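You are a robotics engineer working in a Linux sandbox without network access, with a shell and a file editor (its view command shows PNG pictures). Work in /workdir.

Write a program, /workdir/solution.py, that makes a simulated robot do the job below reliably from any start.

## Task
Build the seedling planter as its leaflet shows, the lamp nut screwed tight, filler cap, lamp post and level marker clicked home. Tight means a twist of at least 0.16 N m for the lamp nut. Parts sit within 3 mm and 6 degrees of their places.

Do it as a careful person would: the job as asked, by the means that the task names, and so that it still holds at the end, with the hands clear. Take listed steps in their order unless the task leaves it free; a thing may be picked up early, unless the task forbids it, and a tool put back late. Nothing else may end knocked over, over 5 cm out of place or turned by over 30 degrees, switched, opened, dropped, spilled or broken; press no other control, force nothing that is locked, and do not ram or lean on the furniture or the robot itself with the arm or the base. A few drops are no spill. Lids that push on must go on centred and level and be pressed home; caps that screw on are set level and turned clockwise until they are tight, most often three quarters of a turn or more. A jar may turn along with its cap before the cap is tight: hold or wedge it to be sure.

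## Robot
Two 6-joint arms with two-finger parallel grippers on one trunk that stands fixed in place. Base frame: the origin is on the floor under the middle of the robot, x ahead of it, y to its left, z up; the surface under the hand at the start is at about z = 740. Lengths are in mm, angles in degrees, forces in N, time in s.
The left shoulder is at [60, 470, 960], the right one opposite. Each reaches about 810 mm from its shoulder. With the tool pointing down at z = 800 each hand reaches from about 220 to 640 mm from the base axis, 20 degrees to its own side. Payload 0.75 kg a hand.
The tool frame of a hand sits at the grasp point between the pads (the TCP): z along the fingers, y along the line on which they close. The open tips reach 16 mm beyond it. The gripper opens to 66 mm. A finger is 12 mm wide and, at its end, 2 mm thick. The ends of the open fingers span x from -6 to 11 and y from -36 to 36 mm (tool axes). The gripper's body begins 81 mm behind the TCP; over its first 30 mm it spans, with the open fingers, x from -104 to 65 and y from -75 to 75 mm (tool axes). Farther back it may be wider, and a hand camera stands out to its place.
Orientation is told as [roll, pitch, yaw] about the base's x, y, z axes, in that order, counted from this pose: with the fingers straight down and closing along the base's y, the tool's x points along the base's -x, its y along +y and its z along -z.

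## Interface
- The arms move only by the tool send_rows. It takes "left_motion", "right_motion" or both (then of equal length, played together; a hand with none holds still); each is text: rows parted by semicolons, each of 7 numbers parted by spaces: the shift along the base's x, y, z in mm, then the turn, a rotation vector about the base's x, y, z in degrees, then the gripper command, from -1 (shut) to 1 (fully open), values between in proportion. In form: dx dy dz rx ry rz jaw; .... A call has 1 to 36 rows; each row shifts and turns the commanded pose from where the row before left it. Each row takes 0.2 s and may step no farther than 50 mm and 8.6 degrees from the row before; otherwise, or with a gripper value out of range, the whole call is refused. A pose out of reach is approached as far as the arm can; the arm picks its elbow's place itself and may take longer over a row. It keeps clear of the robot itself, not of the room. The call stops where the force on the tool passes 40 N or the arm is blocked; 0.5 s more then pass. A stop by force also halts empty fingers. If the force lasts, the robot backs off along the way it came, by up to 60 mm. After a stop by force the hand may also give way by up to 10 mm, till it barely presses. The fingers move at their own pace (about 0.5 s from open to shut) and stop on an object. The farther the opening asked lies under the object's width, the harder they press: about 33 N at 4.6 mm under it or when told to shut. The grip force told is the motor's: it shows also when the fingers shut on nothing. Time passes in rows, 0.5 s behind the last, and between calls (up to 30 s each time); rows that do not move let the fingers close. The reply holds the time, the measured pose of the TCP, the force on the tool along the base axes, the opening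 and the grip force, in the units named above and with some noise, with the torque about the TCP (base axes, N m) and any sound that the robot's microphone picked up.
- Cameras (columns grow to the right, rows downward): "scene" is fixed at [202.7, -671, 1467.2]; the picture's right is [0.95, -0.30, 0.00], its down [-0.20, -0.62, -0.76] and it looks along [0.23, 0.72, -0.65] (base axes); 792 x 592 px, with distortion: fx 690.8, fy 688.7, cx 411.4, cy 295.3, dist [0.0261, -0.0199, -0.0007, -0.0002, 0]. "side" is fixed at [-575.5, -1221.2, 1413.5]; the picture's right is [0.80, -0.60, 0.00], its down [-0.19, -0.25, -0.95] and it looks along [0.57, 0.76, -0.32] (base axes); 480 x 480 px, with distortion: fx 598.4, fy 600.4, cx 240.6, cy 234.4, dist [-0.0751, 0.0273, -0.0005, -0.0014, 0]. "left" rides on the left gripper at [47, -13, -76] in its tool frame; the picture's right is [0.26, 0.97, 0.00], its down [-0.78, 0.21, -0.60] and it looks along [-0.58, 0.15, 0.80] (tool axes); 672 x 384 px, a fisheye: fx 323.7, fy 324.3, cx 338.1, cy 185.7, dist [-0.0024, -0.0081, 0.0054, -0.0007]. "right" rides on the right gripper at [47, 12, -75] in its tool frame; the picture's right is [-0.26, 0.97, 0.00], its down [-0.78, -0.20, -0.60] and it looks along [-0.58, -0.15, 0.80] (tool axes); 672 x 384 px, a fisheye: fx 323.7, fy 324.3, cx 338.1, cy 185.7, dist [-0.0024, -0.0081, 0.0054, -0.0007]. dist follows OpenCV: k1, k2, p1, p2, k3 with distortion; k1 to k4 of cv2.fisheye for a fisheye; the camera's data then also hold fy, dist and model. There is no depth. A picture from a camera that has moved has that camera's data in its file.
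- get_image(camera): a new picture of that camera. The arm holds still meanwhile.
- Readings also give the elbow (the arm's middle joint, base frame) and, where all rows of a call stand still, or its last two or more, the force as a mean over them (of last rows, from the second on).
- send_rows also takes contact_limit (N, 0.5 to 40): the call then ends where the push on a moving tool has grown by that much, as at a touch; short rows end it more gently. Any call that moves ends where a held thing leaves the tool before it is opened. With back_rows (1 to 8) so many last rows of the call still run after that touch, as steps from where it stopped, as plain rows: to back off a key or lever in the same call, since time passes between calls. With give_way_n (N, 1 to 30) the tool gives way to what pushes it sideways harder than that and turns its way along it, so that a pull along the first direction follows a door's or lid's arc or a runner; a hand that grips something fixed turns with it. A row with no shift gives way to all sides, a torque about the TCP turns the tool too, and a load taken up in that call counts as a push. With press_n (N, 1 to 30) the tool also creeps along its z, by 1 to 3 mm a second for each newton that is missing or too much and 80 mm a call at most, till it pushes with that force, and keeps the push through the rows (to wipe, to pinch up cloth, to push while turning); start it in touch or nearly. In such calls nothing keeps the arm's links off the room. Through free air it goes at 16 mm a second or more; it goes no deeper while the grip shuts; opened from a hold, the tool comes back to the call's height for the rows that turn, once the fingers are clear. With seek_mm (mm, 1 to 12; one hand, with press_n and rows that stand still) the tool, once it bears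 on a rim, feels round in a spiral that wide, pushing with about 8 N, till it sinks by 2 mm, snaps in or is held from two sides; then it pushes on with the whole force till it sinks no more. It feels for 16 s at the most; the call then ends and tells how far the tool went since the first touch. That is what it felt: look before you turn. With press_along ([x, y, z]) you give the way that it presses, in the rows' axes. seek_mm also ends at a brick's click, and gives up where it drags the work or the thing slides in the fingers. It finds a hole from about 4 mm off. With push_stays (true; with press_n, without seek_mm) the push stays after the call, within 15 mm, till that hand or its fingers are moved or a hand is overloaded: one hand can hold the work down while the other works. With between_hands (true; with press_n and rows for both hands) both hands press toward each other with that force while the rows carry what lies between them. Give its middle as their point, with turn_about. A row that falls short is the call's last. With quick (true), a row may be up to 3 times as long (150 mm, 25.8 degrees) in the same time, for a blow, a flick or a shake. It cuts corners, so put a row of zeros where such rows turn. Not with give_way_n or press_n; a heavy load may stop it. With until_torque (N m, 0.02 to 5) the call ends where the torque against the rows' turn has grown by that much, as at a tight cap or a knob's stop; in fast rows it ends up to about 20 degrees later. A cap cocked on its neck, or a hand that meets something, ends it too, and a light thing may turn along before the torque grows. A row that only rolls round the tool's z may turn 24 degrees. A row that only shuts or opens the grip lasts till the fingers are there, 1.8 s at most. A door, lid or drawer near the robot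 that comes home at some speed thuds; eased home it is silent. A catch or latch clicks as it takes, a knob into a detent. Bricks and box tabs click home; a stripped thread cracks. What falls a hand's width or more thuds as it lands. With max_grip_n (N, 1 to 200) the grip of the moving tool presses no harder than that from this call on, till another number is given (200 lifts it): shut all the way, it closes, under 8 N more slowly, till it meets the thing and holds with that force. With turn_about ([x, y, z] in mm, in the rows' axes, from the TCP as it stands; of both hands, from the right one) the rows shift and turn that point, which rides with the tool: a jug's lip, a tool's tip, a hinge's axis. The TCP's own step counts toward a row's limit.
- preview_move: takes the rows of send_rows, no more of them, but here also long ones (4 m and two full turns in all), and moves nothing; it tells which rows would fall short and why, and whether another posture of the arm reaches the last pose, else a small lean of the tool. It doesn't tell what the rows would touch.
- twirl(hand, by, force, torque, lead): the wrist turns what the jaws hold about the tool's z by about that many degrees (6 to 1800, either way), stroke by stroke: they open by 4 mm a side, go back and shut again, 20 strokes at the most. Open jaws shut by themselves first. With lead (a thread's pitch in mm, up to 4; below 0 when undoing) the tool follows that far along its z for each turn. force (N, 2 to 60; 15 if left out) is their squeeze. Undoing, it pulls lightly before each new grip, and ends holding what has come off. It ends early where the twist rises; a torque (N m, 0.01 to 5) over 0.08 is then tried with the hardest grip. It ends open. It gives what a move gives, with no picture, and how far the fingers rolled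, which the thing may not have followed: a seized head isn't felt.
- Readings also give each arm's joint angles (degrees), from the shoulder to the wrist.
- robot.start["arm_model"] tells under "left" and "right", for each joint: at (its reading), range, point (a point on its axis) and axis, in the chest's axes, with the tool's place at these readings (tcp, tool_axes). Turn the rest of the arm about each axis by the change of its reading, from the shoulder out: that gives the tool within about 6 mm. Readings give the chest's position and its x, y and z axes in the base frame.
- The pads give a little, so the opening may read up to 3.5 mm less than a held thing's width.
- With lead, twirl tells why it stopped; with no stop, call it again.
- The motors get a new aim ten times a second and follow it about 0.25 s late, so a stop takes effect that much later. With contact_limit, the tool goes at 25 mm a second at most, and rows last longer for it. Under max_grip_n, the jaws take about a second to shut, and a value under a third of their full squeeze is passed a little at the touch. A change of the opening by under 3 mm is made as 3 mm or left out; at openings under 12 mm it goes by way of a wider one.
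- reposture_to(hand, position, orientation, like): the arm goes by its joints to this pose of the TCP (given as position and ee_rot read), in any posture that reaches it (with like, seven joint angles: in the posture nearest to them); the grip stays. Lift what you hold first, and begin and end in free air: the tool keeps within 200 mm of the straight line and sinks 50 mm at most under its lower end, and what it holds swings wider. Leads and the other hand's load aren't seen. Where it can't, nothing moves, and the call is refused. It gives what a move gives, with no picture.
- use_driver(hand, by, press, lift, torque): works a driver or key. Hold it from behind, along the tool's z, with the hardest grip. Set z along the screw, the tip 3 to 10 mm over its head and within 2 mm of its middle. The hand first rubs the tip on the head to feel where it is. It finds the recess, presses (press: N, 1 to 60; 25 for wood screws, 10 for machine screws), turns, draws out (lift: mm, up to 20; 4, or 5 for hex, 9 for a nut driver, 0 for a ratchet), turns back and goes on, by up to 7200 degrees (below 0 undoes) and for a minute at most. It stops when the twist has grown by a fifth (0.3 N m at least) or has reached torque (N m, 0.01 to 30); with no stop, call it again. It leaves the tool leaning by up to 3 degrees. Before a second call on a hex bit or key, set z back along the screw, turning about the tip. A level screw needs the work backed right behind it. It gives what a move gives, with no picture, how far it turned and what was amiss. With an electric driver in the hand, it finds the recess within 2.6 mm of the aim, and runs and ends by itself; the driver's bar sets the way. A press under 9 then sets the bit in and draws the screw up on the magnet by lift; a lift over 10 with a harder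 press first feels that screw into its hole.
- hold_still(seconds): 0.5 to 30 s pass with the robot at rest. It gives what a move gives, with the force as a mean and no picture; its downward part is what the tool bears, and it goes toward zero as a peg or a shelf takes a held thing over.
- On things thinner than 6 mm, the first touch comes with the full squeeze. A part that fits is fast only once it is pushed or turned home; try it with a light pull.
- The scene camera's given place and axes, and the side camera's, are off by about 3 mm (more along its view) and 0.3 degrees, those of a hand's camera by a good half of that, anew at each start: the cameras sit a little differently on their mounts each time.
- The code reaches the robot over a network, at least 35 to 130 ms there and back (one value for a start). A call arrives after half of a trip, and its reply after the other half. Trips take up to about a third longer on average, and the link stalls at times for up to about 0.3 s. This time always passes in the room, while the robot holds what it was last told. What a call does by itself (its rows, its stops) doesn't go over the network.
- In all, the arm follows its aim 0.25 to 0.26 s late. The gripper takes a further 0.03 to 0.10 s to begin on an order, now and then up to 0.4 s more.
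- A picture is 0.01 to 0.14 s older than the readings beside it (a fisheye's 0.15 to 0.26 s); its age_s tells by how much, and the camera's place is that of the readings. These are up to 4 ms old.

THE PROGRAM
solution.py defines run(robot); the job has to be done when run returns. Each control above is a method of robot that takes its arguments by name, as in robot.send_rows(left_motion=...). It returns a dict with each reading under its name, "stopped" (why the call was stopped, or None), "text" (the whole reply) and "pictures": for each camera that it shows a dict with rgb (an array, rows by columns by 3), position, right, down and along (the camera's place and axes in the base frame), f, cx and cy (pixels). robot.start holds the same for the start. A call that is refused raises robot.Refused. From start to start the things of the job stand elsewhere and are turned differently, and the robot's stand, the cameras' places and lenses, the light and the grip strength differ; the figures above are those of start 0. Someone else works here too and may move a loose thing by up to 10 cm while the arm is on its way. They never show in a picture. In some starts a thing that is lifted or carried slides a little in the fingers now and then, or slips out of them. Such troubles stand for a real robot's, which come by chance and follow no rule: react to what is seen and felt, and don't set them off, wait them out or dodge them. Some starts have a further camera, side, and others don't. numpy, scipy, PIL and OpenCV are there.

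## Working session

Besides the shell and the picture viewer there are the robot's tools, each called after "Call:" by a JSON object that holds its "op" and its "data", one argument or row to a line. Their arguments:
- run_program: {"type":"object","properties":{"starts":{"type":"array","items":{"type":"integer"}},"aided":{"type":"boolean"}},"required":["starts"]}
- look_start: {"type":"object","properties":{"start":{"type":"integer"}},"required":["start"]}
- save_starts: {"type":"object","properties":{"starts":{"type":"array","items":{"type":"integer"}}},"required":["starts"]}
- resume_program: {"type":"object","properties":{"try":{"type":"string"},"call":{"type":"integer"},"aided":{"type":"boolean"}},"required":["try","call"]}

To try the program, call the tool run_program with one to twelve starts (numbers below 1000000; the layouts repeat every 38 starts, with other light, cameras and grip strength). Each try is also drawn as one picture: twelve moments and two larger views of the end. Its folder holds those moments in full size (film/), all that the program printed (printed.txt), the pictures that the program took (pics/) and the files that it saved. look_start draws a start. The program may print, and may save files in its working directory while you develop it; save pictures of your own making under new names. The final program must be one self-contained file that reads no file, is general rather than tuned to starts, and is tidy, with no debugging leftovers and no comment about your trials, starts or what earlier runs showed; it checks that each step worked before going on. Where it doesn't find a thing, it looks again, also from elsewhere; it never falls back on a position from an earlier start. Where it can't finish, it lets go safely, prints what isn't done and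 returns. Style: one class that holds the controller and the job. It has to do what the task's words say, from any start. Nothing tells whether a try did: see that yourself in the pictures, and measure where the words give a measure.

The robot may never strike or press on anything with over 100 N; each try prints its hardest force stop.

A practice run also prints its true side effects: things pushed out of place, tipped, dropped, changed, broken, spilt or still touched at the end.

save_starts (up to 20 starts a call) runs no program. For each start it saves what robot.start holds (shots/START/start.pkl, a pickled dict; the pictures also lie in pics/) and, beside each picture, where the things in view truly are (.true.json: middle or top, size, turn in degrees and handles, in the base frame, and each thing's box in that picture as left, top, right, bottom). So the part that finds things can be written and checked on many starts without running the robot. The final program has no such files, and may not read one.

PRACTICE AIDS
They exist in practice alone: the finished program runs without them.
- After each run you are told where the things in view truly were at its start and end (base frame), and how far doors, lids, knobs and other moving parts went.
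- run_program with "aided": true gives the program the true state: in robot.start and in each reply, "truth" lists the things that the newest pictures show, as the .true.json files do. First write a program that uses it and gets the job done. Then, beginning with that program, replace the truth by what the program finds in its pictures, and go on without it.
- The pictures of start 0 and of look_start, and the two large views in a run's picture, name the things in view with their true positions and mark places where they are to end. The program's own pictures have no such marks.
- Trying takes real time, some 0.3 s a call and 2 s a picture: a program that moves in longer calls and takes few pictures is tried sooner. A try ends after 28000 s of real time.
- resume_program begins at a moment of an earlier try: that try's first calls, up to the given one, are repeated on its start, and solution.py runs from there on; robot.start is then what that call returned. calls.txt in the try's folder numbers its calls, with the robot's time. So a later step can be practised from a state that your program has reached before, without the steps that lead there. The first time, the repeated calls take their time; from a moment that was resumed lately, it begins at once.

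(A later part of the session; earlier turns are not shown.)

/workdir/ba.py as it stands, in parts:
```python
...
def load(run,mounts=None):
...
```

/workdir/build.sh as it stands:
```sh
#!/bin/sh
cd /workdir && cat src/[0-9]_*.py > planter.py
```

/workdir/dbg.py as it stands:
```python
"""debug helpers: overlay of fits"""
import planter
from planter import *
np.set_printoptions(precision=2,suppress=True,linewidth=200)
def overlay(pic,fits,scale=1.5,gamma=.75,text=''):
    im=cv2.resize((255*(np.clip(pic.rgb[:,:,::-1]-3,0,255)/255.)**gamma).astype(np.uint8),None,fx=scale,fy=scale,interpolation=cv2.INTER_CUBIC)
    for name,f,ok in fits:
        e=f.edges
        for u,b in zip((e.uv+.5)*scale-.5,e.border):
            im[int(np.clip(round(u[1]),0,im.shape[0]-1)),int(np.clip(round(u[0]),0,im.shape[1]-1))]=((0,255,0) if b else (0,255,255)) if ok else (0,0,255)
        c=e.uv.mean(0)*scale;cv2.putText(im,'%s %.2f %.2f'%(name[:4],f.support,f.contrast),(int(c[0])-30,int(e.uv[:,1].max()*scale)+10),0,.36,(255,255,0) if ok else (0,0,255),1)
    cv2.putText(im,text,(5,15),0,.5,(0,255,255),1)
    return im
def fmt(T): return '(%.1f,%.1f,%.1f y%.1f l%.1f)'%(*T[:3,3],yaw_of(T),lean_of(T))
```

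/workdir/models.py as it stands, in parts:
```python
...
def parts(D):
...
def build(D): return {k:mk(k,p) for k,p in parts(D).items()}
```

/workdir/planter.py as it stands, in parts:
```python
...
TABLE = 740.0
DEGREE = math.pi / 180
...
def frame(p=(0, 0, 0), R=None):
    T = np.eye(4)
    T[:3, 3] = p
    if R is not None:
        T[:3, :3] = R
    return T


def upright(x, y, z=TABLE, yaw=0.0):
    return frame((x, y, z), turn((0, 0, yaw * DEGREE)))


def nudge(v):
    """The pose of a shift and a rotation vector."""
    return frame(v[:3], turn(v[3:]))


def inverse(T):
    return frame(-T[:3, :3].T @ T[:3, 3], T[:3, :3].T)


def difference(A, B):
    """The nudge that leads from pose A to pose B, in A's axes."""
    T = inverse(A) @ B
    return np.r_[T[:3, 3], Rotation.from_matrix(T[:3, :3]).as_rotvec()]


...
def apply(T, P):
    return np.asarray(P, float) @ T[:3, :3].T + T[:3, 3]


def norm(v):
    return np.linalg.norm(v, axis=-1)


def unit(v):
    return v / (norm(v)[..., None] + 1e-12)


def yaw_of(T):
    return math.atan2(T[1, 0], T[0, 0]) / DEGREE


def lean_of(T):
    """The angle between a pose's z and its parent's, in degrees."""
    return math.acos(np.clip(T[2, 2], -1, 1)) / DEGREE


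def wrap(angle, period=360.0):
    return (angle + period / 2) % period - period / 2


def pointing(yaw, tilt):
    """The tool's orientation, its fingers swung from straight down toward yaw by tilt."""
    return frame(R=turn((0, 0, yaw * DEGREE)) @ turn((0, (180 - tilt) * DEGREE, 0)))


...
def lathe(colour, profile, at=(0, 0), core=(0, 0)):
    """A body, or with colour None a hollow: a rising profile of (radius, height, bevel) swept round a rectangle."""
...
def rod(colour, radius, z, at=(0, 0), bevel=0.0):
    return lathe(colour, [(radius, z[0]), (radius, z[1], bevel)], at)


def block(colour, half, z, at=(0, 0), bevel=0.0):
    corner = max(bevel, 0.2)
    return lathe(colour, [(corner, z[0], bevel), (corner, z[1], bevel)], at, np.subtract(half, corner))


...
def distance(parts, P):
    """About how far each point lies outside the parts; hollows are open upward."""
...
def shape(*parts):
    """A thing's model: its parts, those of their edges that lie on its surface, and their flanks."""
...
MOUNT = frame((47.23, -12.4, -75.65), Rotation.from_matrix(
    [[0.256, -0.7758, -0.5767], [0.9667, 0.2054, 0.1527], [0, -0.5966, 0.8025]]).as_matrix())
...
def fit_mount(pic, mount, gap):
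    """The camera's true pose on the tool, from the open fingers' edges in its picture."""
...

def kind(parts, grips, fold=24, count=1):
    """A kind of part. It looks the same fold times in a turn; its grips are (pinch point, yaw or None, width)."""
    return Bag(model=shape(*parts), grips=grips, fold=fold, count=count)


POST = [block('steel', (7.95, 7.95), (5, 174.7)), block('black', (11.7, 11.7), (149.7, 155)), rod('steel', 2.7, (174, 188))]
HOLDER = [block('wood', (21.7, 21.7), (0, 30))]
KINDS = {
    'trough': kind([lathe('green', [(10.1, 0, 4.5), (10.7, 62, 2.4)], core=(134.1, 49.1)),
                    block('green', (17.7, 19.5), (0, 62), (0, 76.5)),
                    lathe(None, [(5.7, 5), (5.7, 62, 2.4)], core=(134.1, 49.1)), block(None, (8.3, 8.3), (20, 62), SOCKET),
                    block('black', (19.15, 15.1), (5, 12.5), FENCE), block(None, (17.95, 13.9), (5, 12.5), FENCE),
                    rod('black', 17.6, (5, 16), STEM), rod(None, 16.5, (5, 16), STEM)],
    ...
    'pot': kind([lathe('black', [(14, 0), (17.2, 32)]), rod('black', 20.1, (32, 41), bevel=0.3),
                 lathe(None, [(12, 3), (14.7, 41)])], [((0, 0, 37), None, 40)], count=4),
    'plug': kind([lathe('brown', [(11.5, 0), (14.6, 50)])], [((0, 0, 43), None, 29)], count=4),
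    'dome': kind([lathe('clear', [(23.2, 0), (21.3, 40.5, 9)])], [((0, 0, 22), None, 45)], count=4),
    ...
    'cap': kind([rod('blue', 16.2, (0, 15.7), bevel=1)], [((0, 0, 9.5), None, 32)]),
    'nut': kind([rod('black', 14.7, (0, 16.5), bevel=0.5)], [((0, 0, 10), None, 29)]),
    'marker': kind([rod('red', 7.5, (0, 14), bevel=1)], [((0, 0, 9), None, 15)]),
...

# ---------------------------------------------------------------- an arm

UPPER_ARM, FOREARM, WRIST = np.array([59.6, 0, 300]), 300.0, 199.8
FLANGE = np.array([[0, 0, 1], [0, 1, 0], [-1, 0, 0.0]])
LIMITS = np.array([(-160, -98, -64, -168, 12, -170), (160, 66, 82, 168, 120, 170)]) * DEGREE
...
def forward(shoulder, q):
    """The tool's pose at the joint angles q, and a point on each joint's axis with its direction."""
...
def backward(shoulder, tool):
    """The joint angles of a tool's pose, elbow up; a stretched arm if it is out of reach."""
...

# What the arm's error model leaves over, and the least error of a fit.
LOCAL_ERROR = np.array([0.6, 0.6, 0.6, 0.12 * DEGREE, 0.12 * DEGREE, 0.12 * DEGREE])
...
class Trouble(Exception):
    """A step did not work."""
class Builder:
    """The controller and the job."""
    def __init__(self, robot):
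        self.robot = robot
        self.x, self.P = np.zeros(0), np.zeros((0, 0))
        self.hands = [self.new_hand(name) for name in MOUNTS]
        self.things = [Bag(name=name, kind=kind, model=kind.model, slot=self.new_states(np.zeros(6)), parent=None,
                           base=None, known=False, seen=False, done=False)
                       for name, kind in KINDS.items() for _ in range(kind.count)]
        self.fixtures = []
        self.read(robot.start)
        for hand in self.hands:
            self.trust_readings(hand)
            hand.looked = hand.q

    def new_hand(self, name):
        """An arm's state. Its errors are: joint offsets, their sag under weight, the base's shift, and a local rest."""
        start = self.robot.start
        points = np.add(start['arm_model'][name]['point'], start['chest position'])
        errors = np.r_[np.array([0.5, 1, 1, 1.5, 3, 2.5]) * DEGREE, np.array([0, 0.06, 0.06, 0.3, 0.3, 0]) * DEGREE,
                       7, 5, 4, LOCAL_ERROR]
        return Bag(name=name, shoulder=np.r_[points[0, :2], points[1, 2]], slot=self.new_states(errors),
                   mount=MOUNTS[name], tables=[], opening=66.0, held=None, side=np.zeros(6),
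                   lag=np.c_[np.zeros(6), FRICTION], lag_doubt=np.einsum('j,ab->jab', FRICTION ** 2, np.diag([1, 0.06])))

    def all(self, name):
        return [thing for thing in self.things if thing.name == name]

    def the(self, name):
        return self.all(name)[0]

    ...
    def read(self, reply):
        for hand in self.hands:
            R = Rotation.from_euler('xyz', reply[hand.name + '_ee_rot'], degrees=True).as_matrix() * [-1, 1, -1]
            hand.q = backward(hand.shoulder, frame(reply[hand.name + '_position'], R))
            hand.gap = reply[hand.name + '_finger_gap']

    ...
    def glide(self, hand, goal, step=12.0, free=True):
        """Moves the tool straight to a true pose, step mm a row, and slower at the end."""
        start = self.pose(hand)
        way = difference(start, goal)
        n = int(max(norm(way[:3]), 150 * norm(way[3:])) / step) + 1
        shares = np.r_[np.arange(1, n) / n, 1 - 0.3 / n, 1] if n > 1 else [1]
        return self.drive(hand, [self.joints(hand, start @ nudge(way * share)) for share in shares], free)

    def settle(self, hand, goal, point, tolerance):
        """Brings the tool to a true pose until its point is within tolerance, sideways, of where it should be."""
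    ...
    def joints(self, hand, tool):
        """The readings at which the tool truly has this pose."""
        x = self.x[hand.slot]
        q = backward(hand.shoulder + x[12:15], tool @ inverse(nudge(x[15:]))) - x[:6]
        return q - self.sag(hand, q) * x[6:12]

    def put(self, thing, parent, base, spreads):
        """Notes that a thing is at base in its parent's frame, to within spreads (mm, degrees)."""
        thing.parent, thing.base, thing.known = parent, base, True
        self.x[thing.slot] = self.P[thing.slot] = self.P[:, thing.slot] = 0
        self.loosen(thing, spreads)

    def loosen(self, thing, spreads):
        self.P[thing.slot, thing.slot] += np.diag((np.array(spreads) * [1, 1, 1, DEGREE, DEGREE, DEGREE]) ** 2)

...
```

View /workdir/v/a.png

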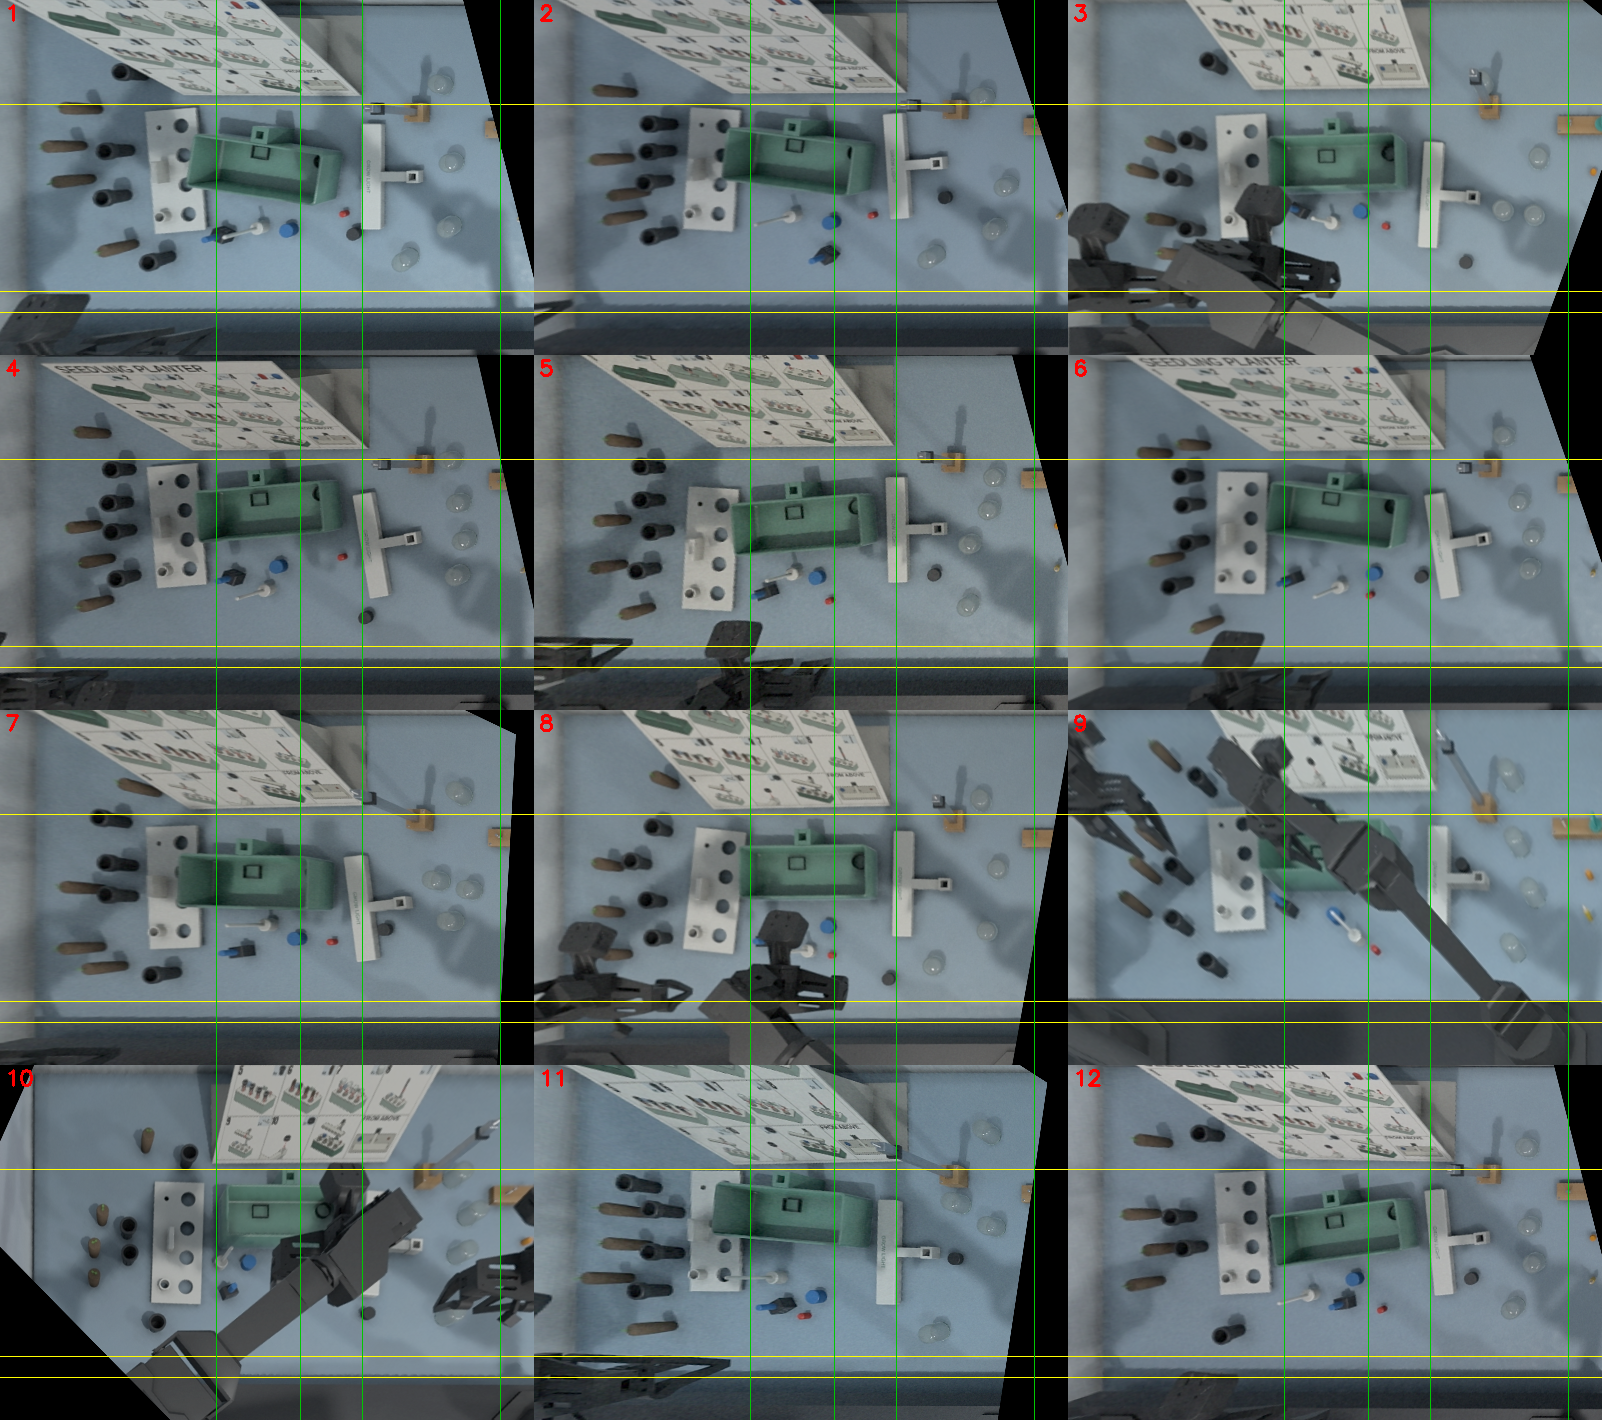

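```bash
cd /workdir && head -5 runs/006_start1/calls.txt | cut -c1-200
python - <<'EOF'
s=open('/workdir/src/3_models.py').read()
s=s.replace("""kind([rod('black', 14.7, (0, 16.5), bevel=0.5)]""","""kind([lathe('black', [(14.7, 0, 2), (14.7, 16.5, 0.5)])]""")
s=s.replace('''# What the arm's error model''','''def lattice(x, y, z, radius):
    """Balls of a radius at all combinations of these coordinates."""
    return np.array([(*p, radius) for p in itertools.product(x, y, z)], float)


def hand_balls(opening):
    """Balls (x, y, z, radius) in the tool's frame that stand for the hand with its cameras."""
    finger = [lattice(np.linspace(*x, 3), y, [z], radius) for x, y, z, radius in (
        ((-1, 9), (0, 2.4), 16, 0), ((-4, 10.5), (0.8, 5.7), 8, 0.5), ((-7, 12), (1.6, 9), 0, 1),
        ((-11, 15), (2.6, 13), -10, 1), ((-15, 18), (3.5, 17), -20, 1.5), ((-21, 22), (6, 15, 23.5), -35, 2),
        ((-26, 30), (8, 17, 25), -50, 3), ((-20, 20), (30, 40), -59, 4))]
    finger = np.vstack(finger) + [0, opening / 2, 0, 0]
    return np.vstack([finger, finger * [1, -1, 1, 1], lattice((-18, 0, 18), np.linspace(-71, 71, 11), [-89], 8),
                      lattice((28, 45, 62), (-18, 0, 18), (-75, -90), 10),
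                      lattice((-35, -55, -75, -96), (-15, 15), (-108, -134), 12),
                      lattice([0], [0], (-125, -150, -175, -200), 42)])


def grasp(point, yaw, tilt):
    """The tool's pose in a thing's frame when it pinches that point."""
    return frame(point) @ pointing(yaw, tilt) @ frame(-PINCH)


def lifted(T, rise):
    return frame((0, 0, rise)) @ T


def backed(tool, way):
    return tool @ frame((0, 0, -way))


PINCH = np.array([4, 0, 11.0])
# What the arm's error model''')
open('/workdir/src/3_models.py','w').write(s)
EOF
cat > src/5_plan.py <<'EOF'
    # ------------------------------------------------------------ planning

    def obstacles(self, *but):
        """The models of all that stands about, with the inverses of their poses and their middles."""
        placed_models = [(t.model, self.pose(t)) for t in self.things if t.base is not None and all(t is not b for b in but)]
        return [(model, inverse(T), apply(T, model.middle)) for model, T in placed_models + self.fixtures]

    def clearance(self, balls, obstacles):
        """The least distance from these balls (base frame) to the obstacles, up to 30 mm."""
        P, radius, least = balls[:, :3], balls[:, 3], 30.0
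        for model, to_model, middle in obstacles:
            near = norm(P - middle) - radius < model.size + least
            if near.any():
                least = min(least, (distance(model.parts, apply(to_model, P[near])) - radius[near]).min())
        return least

    def room(self, hand, tool, balls, obstacles):
        """How clear of the table and the obstacles the forearm and these balls (tool's frame) are."""
        points = forward(hand.shoulder, backward(hand.shoulder, tool))[1]
        balls = np.vstack([np.c_[apply(tool, balls[:, :3]), balls[:, 3]],
                           np.c_[np.linspace(points[2], points[3], 7), np.full(7, 45)]])
        return min(self.clearance(balls, obstacles), (balls[:, 2] - balls[:, 3]).min() - TABLE)

    def strain(self, hand, *tools):
        """A cost for how near to its limits the arm is at these poses of the tool."""
        worst = 0
        for tool in tools:
            q = backward(hand.shoulder + self.x[hand.slot][12:15], tool) - self.x[hand.slot][:6]
            if (q < LIMITS[0]).any() or (q > LIMITS[1]).any():
                return np.inf
            q = q / DEGREE
            worst = max(worst, (max(-42 - q[2], 0) / 18) ** 2 + (max(32 - q[4], 0) / 15) ** 2 + (q[3] / 70) ** 2
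                        + (max(abs(q[5]) - 150, 0) / 25) ** 2 + (max(q[1] - 58, 0) / 10) ** 2)
        return worst

    def plan(self, thing, goal, rise, hands=None):
        """The best way to carry a thing to a goal that it meets from rise above: cost, hand, grasp, goal and width."""
        start, obstacles, options = self.pose(thing), self.obstacles(thing), []
        for hand, (point, across, width), tilt in itertools.product(hands or self.hands, thing.kind.grips, TILTS):
            yaws = np.arange(0, 360, 15) if across is None else np.array([across, across + 180])
            turns = np.arange(0, 360, 360 // thing.kind.fold)
            picks, places = {}, {}
            for yaw in yaws:
                tool = start @ grasp(point, yaw, tilt)
                picks[yaw] = self.strain(hand, tool, backed(tool, HOVER), lifted(tool, 40)) + awkwardness(tool) / 3
            for yaw in np.unique((yaws[:, None] + turns) % 360):
                tool = goal @ grasp(point, yaw, tilt)
                places[yaw] = self.strain(hand, tool, lifted(tool, rise)) + awkwardness(tool)
            for yaw, spin in itertools.product(yaws, turns):
                cost = picks[yaw] + places[(yaw + spin) % 360]
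                if cost < np.inf:
                    options.append((cost + abs(wrap(yaw_of(goal) + spin - yaw_of(start))) / 600,
                                    hand, point, width, tilt, yaw, spin))
        best, rooms = Bag(cost=np.inf), {}
        for cost, hand, point, width, tilt, yaw, spin in sorted(options, key=lambda option: option[0]):
            if cost > best.cost:
                break
            for end, pose, angle, spare in (('pick', start, yaw, PICK_SPARE), ('place', goal, (yaw + spin) % 360, PLACE_SPARE)):
                key = end, hand.name, point, tilt, angle
                if key not in rooms:
                    tool = pose @ grasp(point, angle, tilt)
                    balls = hand_balls(min(width + spare, 66))
                    balls[:, 3] -= 6 * (balls[:, 2] > 0)
                    rooms[key] = self.room(hand, lifted(tool, thing.kind.drop * (end == 'place')), balls, obstacles)
                cost += np.inf if rooms[key] < 1 else (max(8 - rooms[key], 0) / 4) ** 2
            if cost < best.cost:
                best = Bag(cost=cost, hand=hand, grasp=grasp(point, yaw, tilt), spin=upright(0, 0, 0, spin), width=width)
        return best

    def raised(self, hand, tool, height):
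        """The tool's pose lifted to at least that height, and drawn in as far as the arm's reach asks."""
        tool = lifted(tool, max(height - tool[2, 3], 0))
        inward = unit((hand.shoulder - tool[:3, 3]) * [1, 1, 0])
        for _ in range(40):
            if backward(hand.shoulder, tool)[2] > -58 * DEGREE or height == 0:
                break
            tool = frame(6 * inward) @ tool
        return tool

    def travel(self, hand, goal):
        """Takes the tool to a true pose, no higher than is needed to pass over what stands between."""
        for other in self.hands:
            if other is not hand and other.out:
                self.rest(other)
        hand.out = True
        start, obstacles = self.pose(hand), self.obstacles(hand.held)
        balls = hand_balls(max(hand.opening, hand.gap))
        if hand.held:
            P = apply(inverse(start) @ self.pose(hand.held), hand.held.model.P)
            balls = np.vstack([balls, np.c_[P, np.zeros(len(P))][::len(P) // 150 + 1]])
        ends = [self.room(hand, tool, balls, obstacles) for tool in (start, goal)]
        offset = self.joints(hand, goal) - backward(hand.shoulder, goal)
        best = None
        for height in [0, *np.arange(min(start[2, 3], goal[2, 3]) + 25, 1130, 25)]:
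            over = [self.raised(hand, tool, height) for tool in (start, goal)]
            path = [backward(hand.shoulder, tool) for tool in straight(start, over[0])]
            across = [backward(hand.shoulder, tool) for tool in over]
            path += list(np.linspace(*across, int(abs(across[1] - across[0]) @ [35, 35, 25, 10, 12, 8]) + 2))
            path += [backward(hand.shoulder, tool) for tool in straight(over[1], goal)]
            if np.min(np.array(path)[:, 4]) < 8 * DEGREE:
                continue
            spare = np.inf
            for q in path:
                tool = forward(hand.shoulder, q)[0]
                need = min(16, *(room - 1 + 0.1 * norm(tool[:3, 3] - end[:3, 3]) for room, end in zip(ends, (start, goal))))
                spare = min(spare, self.room(hand, tool, balls, obstacles) - need)
                if best and spare < best[0]:
                    break
            if best is None or spare > best[0]:
                best = spare, path
            if spare >= 0:
                break
        if best is None or best[0] < -10:
            raise Trouble('no free way for the %s hand' % hand.name)
        path = np.array(best[1])
        path += np.linspace(hand.q - path[0], offset, len(path))
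        self.drive(hand, paced(hand.shoulder, path))

    def rest(self, hand):
        """Takes a hand out of the other's way."""
        others_out = [other.out for other in self.hands]
        for other in self.hands:
            other.out = False
        self.travel(hand, frame(hand.shoulder * [1, 0.9, 0] + [230, 0, 990]) @ pointing(0, 0))
        for other, out in zip(self.hands, others_out):
            other.out = out and other is not hand

    def view(self, hand, point, distance=300, avoid=()):
        """Takes a hand to where its camera sees a point well, from another side than the directions in avoid."""
        obstacles, balls, here, options = self.obstacles(hand.held), hand_balls(66), hand.q, []
        for yaw, tilt, far in itertools.product(range(-180, 180, 20), (-15, 0, 15, 30), (1, 1.2, 1.45)):
            tool = pointing(yaw, tilt)
            sight = tool[:3, :3] @ unit(np.array([-0.42 if hand.held is None else -0.25, 0, 1]))
            tool[:3, 3] = point - far * distance * sight - tool[:3, :3] @ hand.mount[:3, 3]
            cost = self.strain(hand, tool)
            if cost < np.inf:
                cost += 4 * (far - 1) + norm(backward(hand.shoulder, tool) - here) / 2 + (tilt / 40) ** 2
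                options.append((cost + sum(4 * math.exp(-(norm(sight - s) / 0.35) ** 2) for s in avoid), tool, sight))
        for _, tool, sight in sorted(options, key=lambda option: option[0]):
            if self.room(hand, tool, balls, obstacles) > 25 + 40 * bool(hand.held) and tool[2, 3] > self.floor:
                self.travel(hand, tool)
                return sight
        return None

EOF
python - <<'EOF'
s=open('/workdir/src/3_models.py').read()
s=s.replace('''PINCH = np.array([4, 0, 11.0])
''','''def awkwardness(tool):
    """A cost for a tilted tool, and for a camera that looks at the fingertips from low down."""
    sight = tool[:3, :3] @ unit(PINCH - MOUNT[:3, 3] * [1, 0, 1])
    return ((180 - lean_of(tool)) / 35) ** 2 + (max(math.acos(-sight[2]) / DEGREE - 42, 0) / 20) ** 2


def straight(start, goal):
    way = difference(start, goal)
    return [start @ nudge(way * share) for share in np.linspace(0, 1, int(norm(way[:3]) / 12) + 2)]


def paced(shoulder, path):
    """The rows along a path of joint angles: slow at both ends, and within a row's limits between."""
    tools = [forward(shoulder, q)[0] for q in path]
    steps = np.array([difference(a, b) for a, b in zip(tools, tools[1:])])
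    way = np.r_[0, np.cumsum(np.maximum(norm(steps[:, :3]), 310 * norm(steps[:, 3:])) + 1e-6)]
    marks = [0]
    while marks[-1] < way[-1]:
        marks.append(marks[-1] + min(42, 10 + 0.8 * marks[-1], 2.5 + 0.5 * (way[-1] - marks[-1])))
    return np.array([np.interp(marks[1:], way, joint) for joint in path.T]).T


PINCH = np.array([4, 0, 11.0])
TILTS = (0, 10, -10, 20, -20, 30, -30, 38, -38, 45, -45, 52, -52)
HOVER, PICK_SPARE, PLACE_SPARE = 50, 18, 9
''')
s=s.replace('''def kind(parts, grips, fold=24, count=1):
    """A kind of part. It looks the same fold times in a turn; its grips are (pinch point, yaw or None, width)."""
    return Bag(model=shape(*parts), grips=grips, fold=fold, count=count)''','''def kind(parts, grips, fold=24, count=1, drop=0):
    """A kind of part. It looks the same fold times in a turn; its grips are (pinch point, yaw or None, width)."""
    return Bag(model=shape(*parts), grips=grips, fold=fold, count=count, drop=drop)''')
s=s.replace("None, 40)], count=4)","None, 40)], count=4, drop=4)").replace("None, 29)], count=4)","None, 29)], count=4, drop=5)")
open('/workdir/src/3_models.py','w').write(s)
s=open('/workdir/src/4_class.py').read()
s=s.replace("opening=66.0, held=None,","opening=66.0, held=None, out=True,")
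s=s.replace("""        self.fixtures = []
""","""        self.fixtures = list(SURROUNDINGS)
        self.floor = 960
""")
open('/workdir/src/4_class.py','w').write(s)
s=open('/workdir/src/3_models.py').read()
s=s.replace('''

# ---------------------------------------------------------------- an arm''','''BARE_POST, EMPTY_HOLDER = shape(*POST), shape(*HOLDER)
# Kept clear of: the robot's stand, the wall, and the part of the table to the right of the kit.
SURROUNDINGS = [(shape(block('black', half, (0, height))), upright(*at)) for at, half, height in (
    ((50, 0), (160, 700), 95), ((550, 760), (500, 100), 600), ((600, -680), (400, 200), 45))]
LEAFLET = shape(block('white', (120, 225), (0, 90), (120, 0)), block('white', (100, 225), (0, 330), (140, 0)))
WORKPLACE = upright(392, 20, yaw=180)


# ---------------------------------------------------------------- an arm''')
open('/workdir/src/3_models.py','w').write(s)
EOF
cat > src/6_job.py <<'EOF'
    # ------------------------------------------------------------ handling

    def find(self, thing):
        """Looks for a thing where it last was, and then all over the table."""
        sights = []
        last = [] if thing.base is None else [(self.pose(thing)[:2, 3], far) for far in (250, 300, 330)]
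        for spot, far in last + [(np.array(spot), 280) for spot in SEARCH_SPOTS]:
            hand = min(self.hands, key=lambda h: norm(h.shoulder[:2] - spot) + 1000 * bool(h.held) - 80 * h.out)
            sights.append(self.view(hand, np.r_[spot, TABLE + 20], far, [s for s in sights[-2:] if s is not None]))
            if sights[-1] is not None and self.look(hand, thing):
                return
        raise Trouble('the %s is not to be found' % thing.name)

    def pick(self, thing, way):
        """Grips a thing by a planned way, aiming anew from just above it."""
        hand, planned = way.hand, self.pose(thing)
        hand.opening = 66
        self.travel(hand, backed(planned @ way.grasp, HOVER))
        for _ in range(3):
            if not self.look(hand, thing):
                thing.known = thing.parent is not None
                raise Trouble('the %s is not where it was' % thing.name)
            if norm(self.pose(thing)[:3, 3] - planned[:3, 3]) > 20:
                raise Trouble('the %s has been moved' % thing.name)
            above = backed(self.pose(thing) @ way.grasp, HOVER)
            if norm(difference(self.pose(hand), above)[:2]) < 6:
                break
            self.glide(hand, above)
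        tool = self.pose(thing) @ way.grasp
        hand.opening = min(way.width + PICK_SPARE, 66)
        self.glide(hand, backed(tool, 22))
        self.glide(hand, backed(tool, 3), 8)
        self.settle(hand, tool, PINCH, 0.9)
        base = inverse(self.pose(hand)) @ self.pose(thing)
        self.grip(hand, 0)
        if abs(hand.gap - way.width + 1.5) > 4:
            self.let_go(hand, way.width + PICK_SPARE)
            raise Trouble('the %s was missed' % thing.name)
        base[1, 3] -= apply(base @ way.grasp, PINCH)[1]
        self.put(thing, hand, base, [1, 1, 1, 1, 1, 1.5 * (thing.kind.fold < 24)])
        hand.held = thing

    def let_go(self, hand, opening):
        """Opens the fingers and draws them back."""
        self.grip(hand, min(opening, 66))
        hand.held = None
        self.glide(hand, backed(self.pose(hand), 30), free=False)

    def check_hold(self, hand):
        if hand.gap < 2:
            thing, hand.held = hand.held, None
            self.put(thing, None, upright(*self.pose(thing)[:2, 3]), [20, 20, 1, 1, 1, 0])
            thing.known = False
            raise Trouble('the %s slipped out' % thing.name)

    def tool_for(self, hand, parent, seat, rise):
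        """The tool's pose that holds its thing rise above a seat in the parent's frame."""
        held = hand.held
        return self.pose(parent) @ seat @ frame((0, 0, rise)) @ inverse(held.base @ nudge(self.x[held.slot]))

    def miss(self, thing, parent, seat):
        """Where a thing is from its seat."""
        return difference(self.pose(parent) @ seat, self.pose(thing))

    def park(self, thing, corridor):
        """Sets a thing down at a free spot outside the corridor."""
        start = self.pose(thing)
        obstacles = self.obstacles(thing) + corridor
        spots = [np.array([x, y, TABLE + 10]) for x in range(262, 480, 18) for y in range(-420, 560, 18)]
        spots = [s for s in spots if self.clearance(np.r_[s, thing.model.hi[0] + 12][None], obstacles) >= 30]
        for spot in sorted(spots, key=lambda s: norm(s - start[:3, 3]) + s[0])[:40:3]:
            seat = upright(*spot[:2], yaw=yaw_of(start))
            way = self.plan(thing, seat, 40)
            if way.cost < 6:
                break
        else:
            raise Trouble('no place to set the %s aside' % thing.name)
        hand, seat = way.hand, seat @ way.spin
        self.pick(thing, way)
        self.glide(hand, lifted(self.pose(hand), 22), free=False)
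        self.check_hold(hand)
        self.travel(hand, self.tool_for(hand, None, seat, 20))
        self.check_hold(hand)
        self.loosen(thing, [1.5, 1.5, 1.5, 2, 2, 0])
        self.look(hand, thing)
        self.glide(hand, self.tool_for(hand, None, seat, -1.5), 7, free=False)
        here = self.pose(thing)
        self.put(thing, None, upright(*here[:2, 3], yaw=yaw_of(here)), [2, 2, 0.3, 0.1, 0.1, 3 * (thing.kind.fold < 24)])
        self.let_go(hand, way.width + PICK_SPARE)

    # ------------------------------------------------------------ the job

    def survey(self):
        """Finds the cameras' mounts and the parts."""
        for hand in self.hands:
            hand.mount = fit_mount(self.photograph(hand), hand.mount, hand.gap)
            self.look(hand)
        for hand, spots in zip(self.hands[::-1], SURVEY[::-1]):
            for spot in spots:
                if self.view(hand, np.r_[spot, TABLE + 20]) is not None:
                    self.look(hand)
        for thing in self.things:
            if not thing.known:
                self.find(thing)
        self.floor = 0
        trough = self.pose(self.the('trough'))
        self.fixtures.append((LEAFLET, upright(max(trough[0, 3] + 110, 705), trough[1, 3])))

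    def trough_route(self):
        """The roomiest way to slide the trough to the workplace, where both arms reach all of it."""
        trough = self.the('trough')
        start, swing = self.pose(trough), wrap(yaw_of(WORKPLACE) - yaw_of(self.pose(trough)))
        large = self.obstacles(*[t for t in self.things if t.name not in ('deck', 'head')])
        P = trough.model.P[trough.model.P[:, 2] > 55][::3] * [1, 1, 0.2]
        routes = []
        for x, y in itertools.product((430, 460, 490), range(-20, 110, 12)):
            marks = np.array([(*start[:2, 3], 0), (x, y, 0.15), ((x + WORKPLACE[0, 3]) / 2, y, 0.6), (*WORKPLACE[:2, 3], 1)])
            marks = np.vstack([np.linspace(a, b, 10)[1:] for a, b in zip(marks, marks[1:])])
            route = [upright(mx, my, yaw=yaw_of(start) + share * swing) for mx, my, share in marks]
            room = [self.clearance(np.c_[apply(T, P), np.zeros(len(P))], large) for T in route[2:]]
            routes.append((min(room) + 0.3 * np.mean(room) + 0.02 * x - 0.02 * abs(y - start[1, 3]), route))
        return max(routes, key=lambda entry: entry[0])[1]

    def in_the_way(self, route):
        corridor = [(self.the('trough').model, inverse(T), T[:3, 3]) for T in route]
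        things = [t for t in self.things if t.parent is None and t.model.size < 60 and self.clearance(
            np.r_[self.pose(t)[:2, 3], TABLE + 3, t.model.hi[0]][None], corridor) < 18]
        return things, corridor

    def slide_trough(self, route):
        trough, best = self.the('trough'), Bag(cost=np.inf)
        obstacles = self.obstacles(trough)
        for hand, (point, _, width), yaw, tilt in itertools.product(self.hands, trough.kind.grips, (0, 180), TILTS[:7]):
            grip = grasp(point, yaw, tilt)
            tools = [backed(self.pose(trough) @ grip, HOVER)] + [T @ grip for T in route[::4] + route[-1:]]
            cost = self.strain(hand, *tools) + (point[0] / 60) ** 2 + (tilt / 25) ** 2
            if cost < best.cost and min(self.room(hand, tool, hand_balls(25), obstacles) for tool in tools) > 8:
                best = Bag(cost=cost, hand=hand, grasp=grip, width=width)
        if best.cost == np.inf:
            raise Trouble('no way to slide the trough')
        hand = best.hand
        self.pick(trough, best)
        path = [hand.q] + [self.joints(hand, self.tool_for(hand, None, T, 0.5)) for T in route]
        self.drive(hand, paced(hand.shoulder, np.array(path)), free=False)
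        self.glide(hand, self.tool_for(hand, None, route[-1], 0), free=False)
        here = self.pose(trough)
        self.put(trough, None, upright(*here[:2, 3], yaw=yaw_of(here)), [8, 8, 0.3, 0.1, 0.1, 6])
        self.let_go(hand, best.width + PICK_SPARE)
        hand.opening = 66
        self.find(trough)

    def fetch_trough(self):
        route = self.trough_route()
        things, corridor = self.in_the_way(route)
        for thing in things:
            self.park(thing, corridor)
        self.slide_trough(route)

    def steps(self):
        return [self.survey, self.fetch_trough]


def run(robot):
    Builder(robot).build()
EOF
cat >> src/3_models.py <<'EOF'
SURVEY = [[(450, 90), (570, 70), (540, 280), (690, 430), (430, 450)], [(450, -40), (570, -30), (540, -210), (690, -320), (420, -330)]]
SEARCH_SPOTS = [(x, y) for y in (60, 260, 480, -140, -340) for x in (340, 520, 700)]


EOF
cat > devrun.py <<'EOF'
"""dev wrapper: logs, overlays, checkpoints"""
import sys,os,json,pickle,time,traceback,importlib
sys.path.insert(0,'/workdir')
from dbg import *
class Rob:
    def __init__(s,robot,n=0): s.r=robot;s.start=robot.start;s.n=n;s.log=[];s.last=robot.start;s.Refused=robot.Refused;s.truth=robot.start.get('truth')
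    def __getattr__(s,name):
        f=getattr(s.r,name)
        def g(**kw):
            t=time.time();r=f(**kw);s.n+=1
            if 'time_s' in r: s.last=r
            if r.get('truth'): s.truth=r['truth']
            s.log.append(dict(n=s.n,name=name,kw=kw,r={k:v for k,v in r.items() if k!='pictures'},dt=time.time()-t,pic={c:{k:v for k,v in p.items() if k!='rgb'} for c,p in r.get('pictures',{}).items()}))
            extra=[l for l in r.get('text','').split('\n') if l and not l.startswith(('time_s','left_','right_','chest')) and 'joints allow' not in l] if name!='get_image' else []
            if r.get('stopped') or extra: print('   #%d'%s.n,name,'STOP' if r.get('stopped') else '',r.get('stopped') or '',extra)
            return r
        return g
class Dev(Builder):
    verbose=1
    def say(s,*a): print('#%d'%s.robot.n,*a,flush=True)
    def photograph(s,h): s.pic=super().photograph(h);s.fits=[];return s.pic
    def match(s,pic,h,t):
        f=super().match(pic,h,t)
        if f: s.fits.append([t.name,f,False])
        return f
    def absorb(s,h,t,f):
        for e in s.fits:
            if e[1] is f: e[2]=True
        super().absorb(h,t,f)
    def look(s,h,*w,**k):
        was={id(t):s.pose(t) for t in w if t.base is not None};known=[t.known for t in s.things]
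        ok=super().look(h,*w,**k);os.makedirs('ov',exist_ok=True)
        fits=[e for e in s.fits if e[2] or e[1].support>.45 or e[0] in [t.name for t in w]]
        cv2.imwrite('ov/%03d.jpg'%s.robot.n,overlay(s.pic,fits,text=str(s.robot.n)),[cv2.IMWRITE_JPEG_QUALITY,92])
        q={}
        for n,f,o in s.fits:
            if n not in q: q[n]='%.2f/%.2f/%d'%(f.support,f.contrast,f.count)
        s.say(' look',h.name[0],' '.join('%s%s[%s] d=%s'%('' if t.seen else '!',t.name,q.get(t.name,''),(difference(was[id(t)],s.pose(t))/[1,1,1,DEGREE,DEGREE,DEGREE]).round(1) if id(t) in was and t.base is not None else '') for t in w),
              *[('+' if t.known else 'LOST ')+t.name for t,k in zip(s.things,known) if k!=t.known])
        pickle.dump(dict(h=h.name,state=s.state()),open('ov/%03d.pkl'%s.robot.n,'wb')) if s.verbose>1 else 0
        return ok
    def drive(s,h,path,free=True,**k):
        q0=h.q;r=super().drive(h,path,free,**k)
        if s.verbose>1:
            e=forward(h.shoulder,h.q)[0][:3,3]-forward(h.shoulder,path[-1])[0][:3,3]
            s.say('   drive',h.name[0],len(path),'mv',((path[-1]-q0)/DEGREE).round(1),'err',((h.q-path[-1])/DEGREE).round(2),'tcp',e.round(1),'' if free else 'C')
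        return r
    def grip(s,h,o): super().grip(h,o);s.say(' grip',o,'gap',h.gap,'F',s.robot.last[h.name+'_grip_force'])
    def pick(s,t,w):
        T=s.pose(t)@w.grasp;s.say('PICK',t.name,fmt(s.pose(t)),w.hand.name,'cost %.1f tilt %.0f'%(w.cost,180-lean_of(T)),(s.joints(w.hand,T)/DEGREE).round(0));return super().pick(t,w)
    def state(s): return {k:v for k,v in s.__dict__.items() if k not in('robot','pic','fits')}
    def checkpoint(s,tag):
        pickle.dump(dict(n=s.robot.n,tag=tag,state=s.state()),open('ck_%03d.pkl'%s.robot.n,'wb'));s.say('CHECKPOINT',tag,'t=%.0f'%s.robot.last['time_s'],'real %.0f'%(time.time()-T0))
    def show(s):
        print('; '.join(t.name+fmt(s.pose(t)) for t in s.things if t.base is not None))
        for h in s.hands: x=s.x[h.slot];print(h.name,'off',x[:6]/DEGREE,'sag',x[6:12]/DEGREE,'shift',x[12:15],'lag',(h.lag/DEGREE).T.round(2).tolist())
T0=time.time()
def begin(robot,ck=None,cls=Dev):
    if ck is None: return cls(Rob(robot))
    c=pickle.load(open(ck,'rb'));b=cls.__new__(cls);b.__dict__.update(c['state']);b.robot=Rob(robot,c['n'])
    for t in b.things:
        if t.model is t.kind.model: t.model=KINDS[t.name].model
        t.kind=KINDS[t.name]
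    return b
def guard(b,f):
    try: f()
    except Exception: traceback.print_exc(file=sys.stdout)
    finally:
        b.checkpoint('end');b.show();pickle.dump(b.robot.log,open('log.pkl','wb'))
EOF
cat > solution.py <<'EOF'
import sys;sys.path.insert(0,'/workdir')
from devrun import *
def run(robot):
    b=begin(robot);b.verbose=2
    def f():
        b.survey();b.show();b.checkpoint('survey')
        b.fetch_trough()
    guard(b,f)
EOF
./build.sh; python -c "import planter"
```

```text
1 1.8 s send_rows
2 4.2 s send_rows
3 4.3 s get_image
4 5.6 s send_rows
5 5.7 s get_image
```

Call:
{"op": "run_program", "data": {
  "starts": [1],
  "aided": true
}}

```text
start 1: the program ran to its end; ended at 111 s after 57 calls; force stops 0; side effects: none; picture: runs/007_start1/film.png
truly, at the start (base frame, mm): planter trough middle [574.0, 36.0, 771.0], turned -99.0 degrees; water pump middle [397.0, 163.0, 765.0], turned -114.0 degrees; level float middle [413.0, 79.0, 782.0], turned -77.0 degrees; planter deck middle [548.0, 278.0, 757.0], turned 5.0 degrees; net pot middle [342.0, 301.0, 760.0], turned -106.0 degrees; seedling plug middle [372.0, 385.0, 770.0], turned -111.0 degrees; grow dome middle [338.0, -269.0, 760.0], turned -130.0 degrees; net pot middle [489.0, 405.0, 760.0], turned -110.0 degrees; seedling plug middle [528.0, 489.0, 770.0], turned -38.0 degrees; grow dome middle [416.0, -371.0, 760.0], turned -126.0 degrees; net pot middle [596.0, 399.0, 760.0], turned -66.0 degrees; seedling plug middle [607.0, 509.0, 770.0], turned -2.0 degrees; grow dome middle [567.0, -377.0, 760.0], turned -73.0 degrees; net pot middle [777.0, 364.0, 760.0], turned -95.0 degrees; seedling plug middle [694.0, 472.0, 770.0], turned 53.0 degrees;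 grow dome middle [752.0, -351.0, 760.0], turned -87.0 degrees
truly, at the end (base frame, mm): planter trough middle [574.0, 36.0, 771.0], turned -99.0 degrees; water pump middle [397.0, 163.0, 765.0], turned -114.0 degrees; level float middle [413.0, 79.0, 782.0], turned -77.0 degrees; planter deck middle [548.0, 278.0, 757.0], turned 5.0 degrees; net pot middle [342.0, 301.0, 760.0], turned -106.0 degrees; seedling plug middle [372.0, 385.0, 770.0], turned -111.0 degrees; grow dome middle [338.0, -269.0, 760.0], turned -130.0 degrees; net pot middle [489.0, 405.0, 760.0], turned -110.0 degrees; seedling plug middle [528.0, 489.0, 770.0], turned -38.0 degrees; grow dome middle [416.0, -371.0, 760.0], turned -126.0 degrees; net pot middle [596.0, 399.0, 760.0], turned -66.0 degrees; seedling plug middle [607.0, 509.0, 770.0], turned -2.0 degrees; grow dome middle [567.0, -377.0, 760.0], turned -73.0 degrees; net pot middle [777.0, 364.0, 760.0], turned -95.0 degrees; seedling plug middle [694.0, 472.0, 770.0], turned 53.0 degrees; grow dome middle [752.0, -351.0, 760.0], turned -87.0 degrees
r [-0.08  2.47 -1.28 -0.31  2.05  0.5 ] tcp [ -0.5  -1.5 -11.8] 
#47  look r !dome[0.58/0.44/26] d=
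#48    drive r 12 mv [ -0.3  -5.8   6.   -4.9 -17.4  59. ] err [-0.24  0.35  0.74  0.74 -1.11 -1.41] tcp [ 0.5  0.1 -5.8] 
#49  look r !dome[0.65/0.77/74] d=
#50    drive r 12 mv [ 13.   32.4 -54.4 -19.6  21.7  78.4] err [ 0.28 -1.9   3.07 -0.84 -3.13  0.66] tcp [0.8 1.1 4.3] 
#51  look r !dome[0.59/0.55/74] d=
#52    drive r 15 mv [  3.9 -45.6  62.2   9.6  -2.6  83. ] err [ 1.13  0.31 -1.64 -1.52  1.05  1.52] tcp [2.1 3.9 6.6] 
#53  look r !dome[0.61/0.53/66] d=
#54    drive r 25 mv [ -35.2   23.7  -30.7    1.5    7.3 -195.6] err [-1.09  1.67 -2.82  2.3   2.76 -1.47] tcp [ 2.6 -0.6  1.3] 
#55  look r !dome[0.30/0.47/74] d= LOST dome
#56    drive r 12 mv [  2.2   0.6   6.5   1.5 -23.3  61.4] err [-0.51 -0.4   2.    0.48 -1.48 -1.43] tcp [-3.3 -3.8 -7. ] 
#57  look r !dome[0.68/0.73/74] d=
Traceback (most recent call last):
  File "/workdir/devrun.py", line 66, in guard
    try: f()
         ~^^
  File "solution.py", line 6, in f
    b.survey();b.show();b.checkpoint('survey')
    ~~~~~~~~^^
  File "/workdir/planter.py", line 1151, in survey
    self.find(thing)
    ~~~~~~~~~^^^^^^^
  File "/workdir/planter.py", line 1059, in find
    raise Trouble('the %s is not to be found' % thing.name)
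planter.Trouble: the dome is not to be found
#57 CHECKPOINT end t=111 real 149
trough(549.6,37.4,739.9 y-98.9 l0.1); deck(542.2,278.1,740.3 y4.8 l0.1); head(527.4,-290.7,740.4 y179.6 l0.1); post(679.4,-298.5,739.8 y-0.6 l0.1); pump(390.9,162.4,740.0 y65.8 l0.1); pot(336.2,300.3,740.2 y0.0 l0.0); pot(590.4,397.9,739.7 y-0.0 l0.1); pot(483.4,404.9,740.0 y0.0 l0.0); pot(771.1,362.5,739.5 y0.0 l0.1); plug(366.7,384.6,740.2 y-0.0 l0.0); plug(688.4,470.5,740.1 y-0.0 l0.1); plug(522.5,487.9,740.0 y0.0 l0.0); plug(601.5,508.2,740.0 y0.0 l0.0); dome(406.6,-380.1,740.0 y0.0 l0.0); dome(746.1,-355.3,740.0 y-0.0 l0.0); dome(560.4,-380.7,740.1 y-0.0 l0.0); float(406.8,77.3,740.0 y0.0 l0.1); cap(400.0,11.0,740.0 y0.0 l0.0); nut(390.9,-146.0,740.0 y0.0 l0.0); marker(437.8,-119.9,740.1 y-0.0 l0.0)
left off [ 0.01 -0.07  0.18 -0.    2.51  0.68] sag [ 0.    0.01  0.01  0.07 -0.08  0.  ] shift [ 4.82 -0.94  1.4 ] lag [[-0.45, 0.37, -0.03, 0.64, -0.53, -0.55], [0.11, 0.76, 0.81, 0.06, 0.22, 0.08]]
right off [ 0.06  0.5  -0.23 -0.75  1.82 -1.84] sag [ 0.   -0.01 -0.01  0.03 -0.11  0.  ] shift [-2.11 -1.38  3.37] lag [[0.55, -0.77, 0.34, -1.68, -1.39, 1.11], [0.15, 0.66, 0.15, 0.23, 0.09, 0.25]]
```

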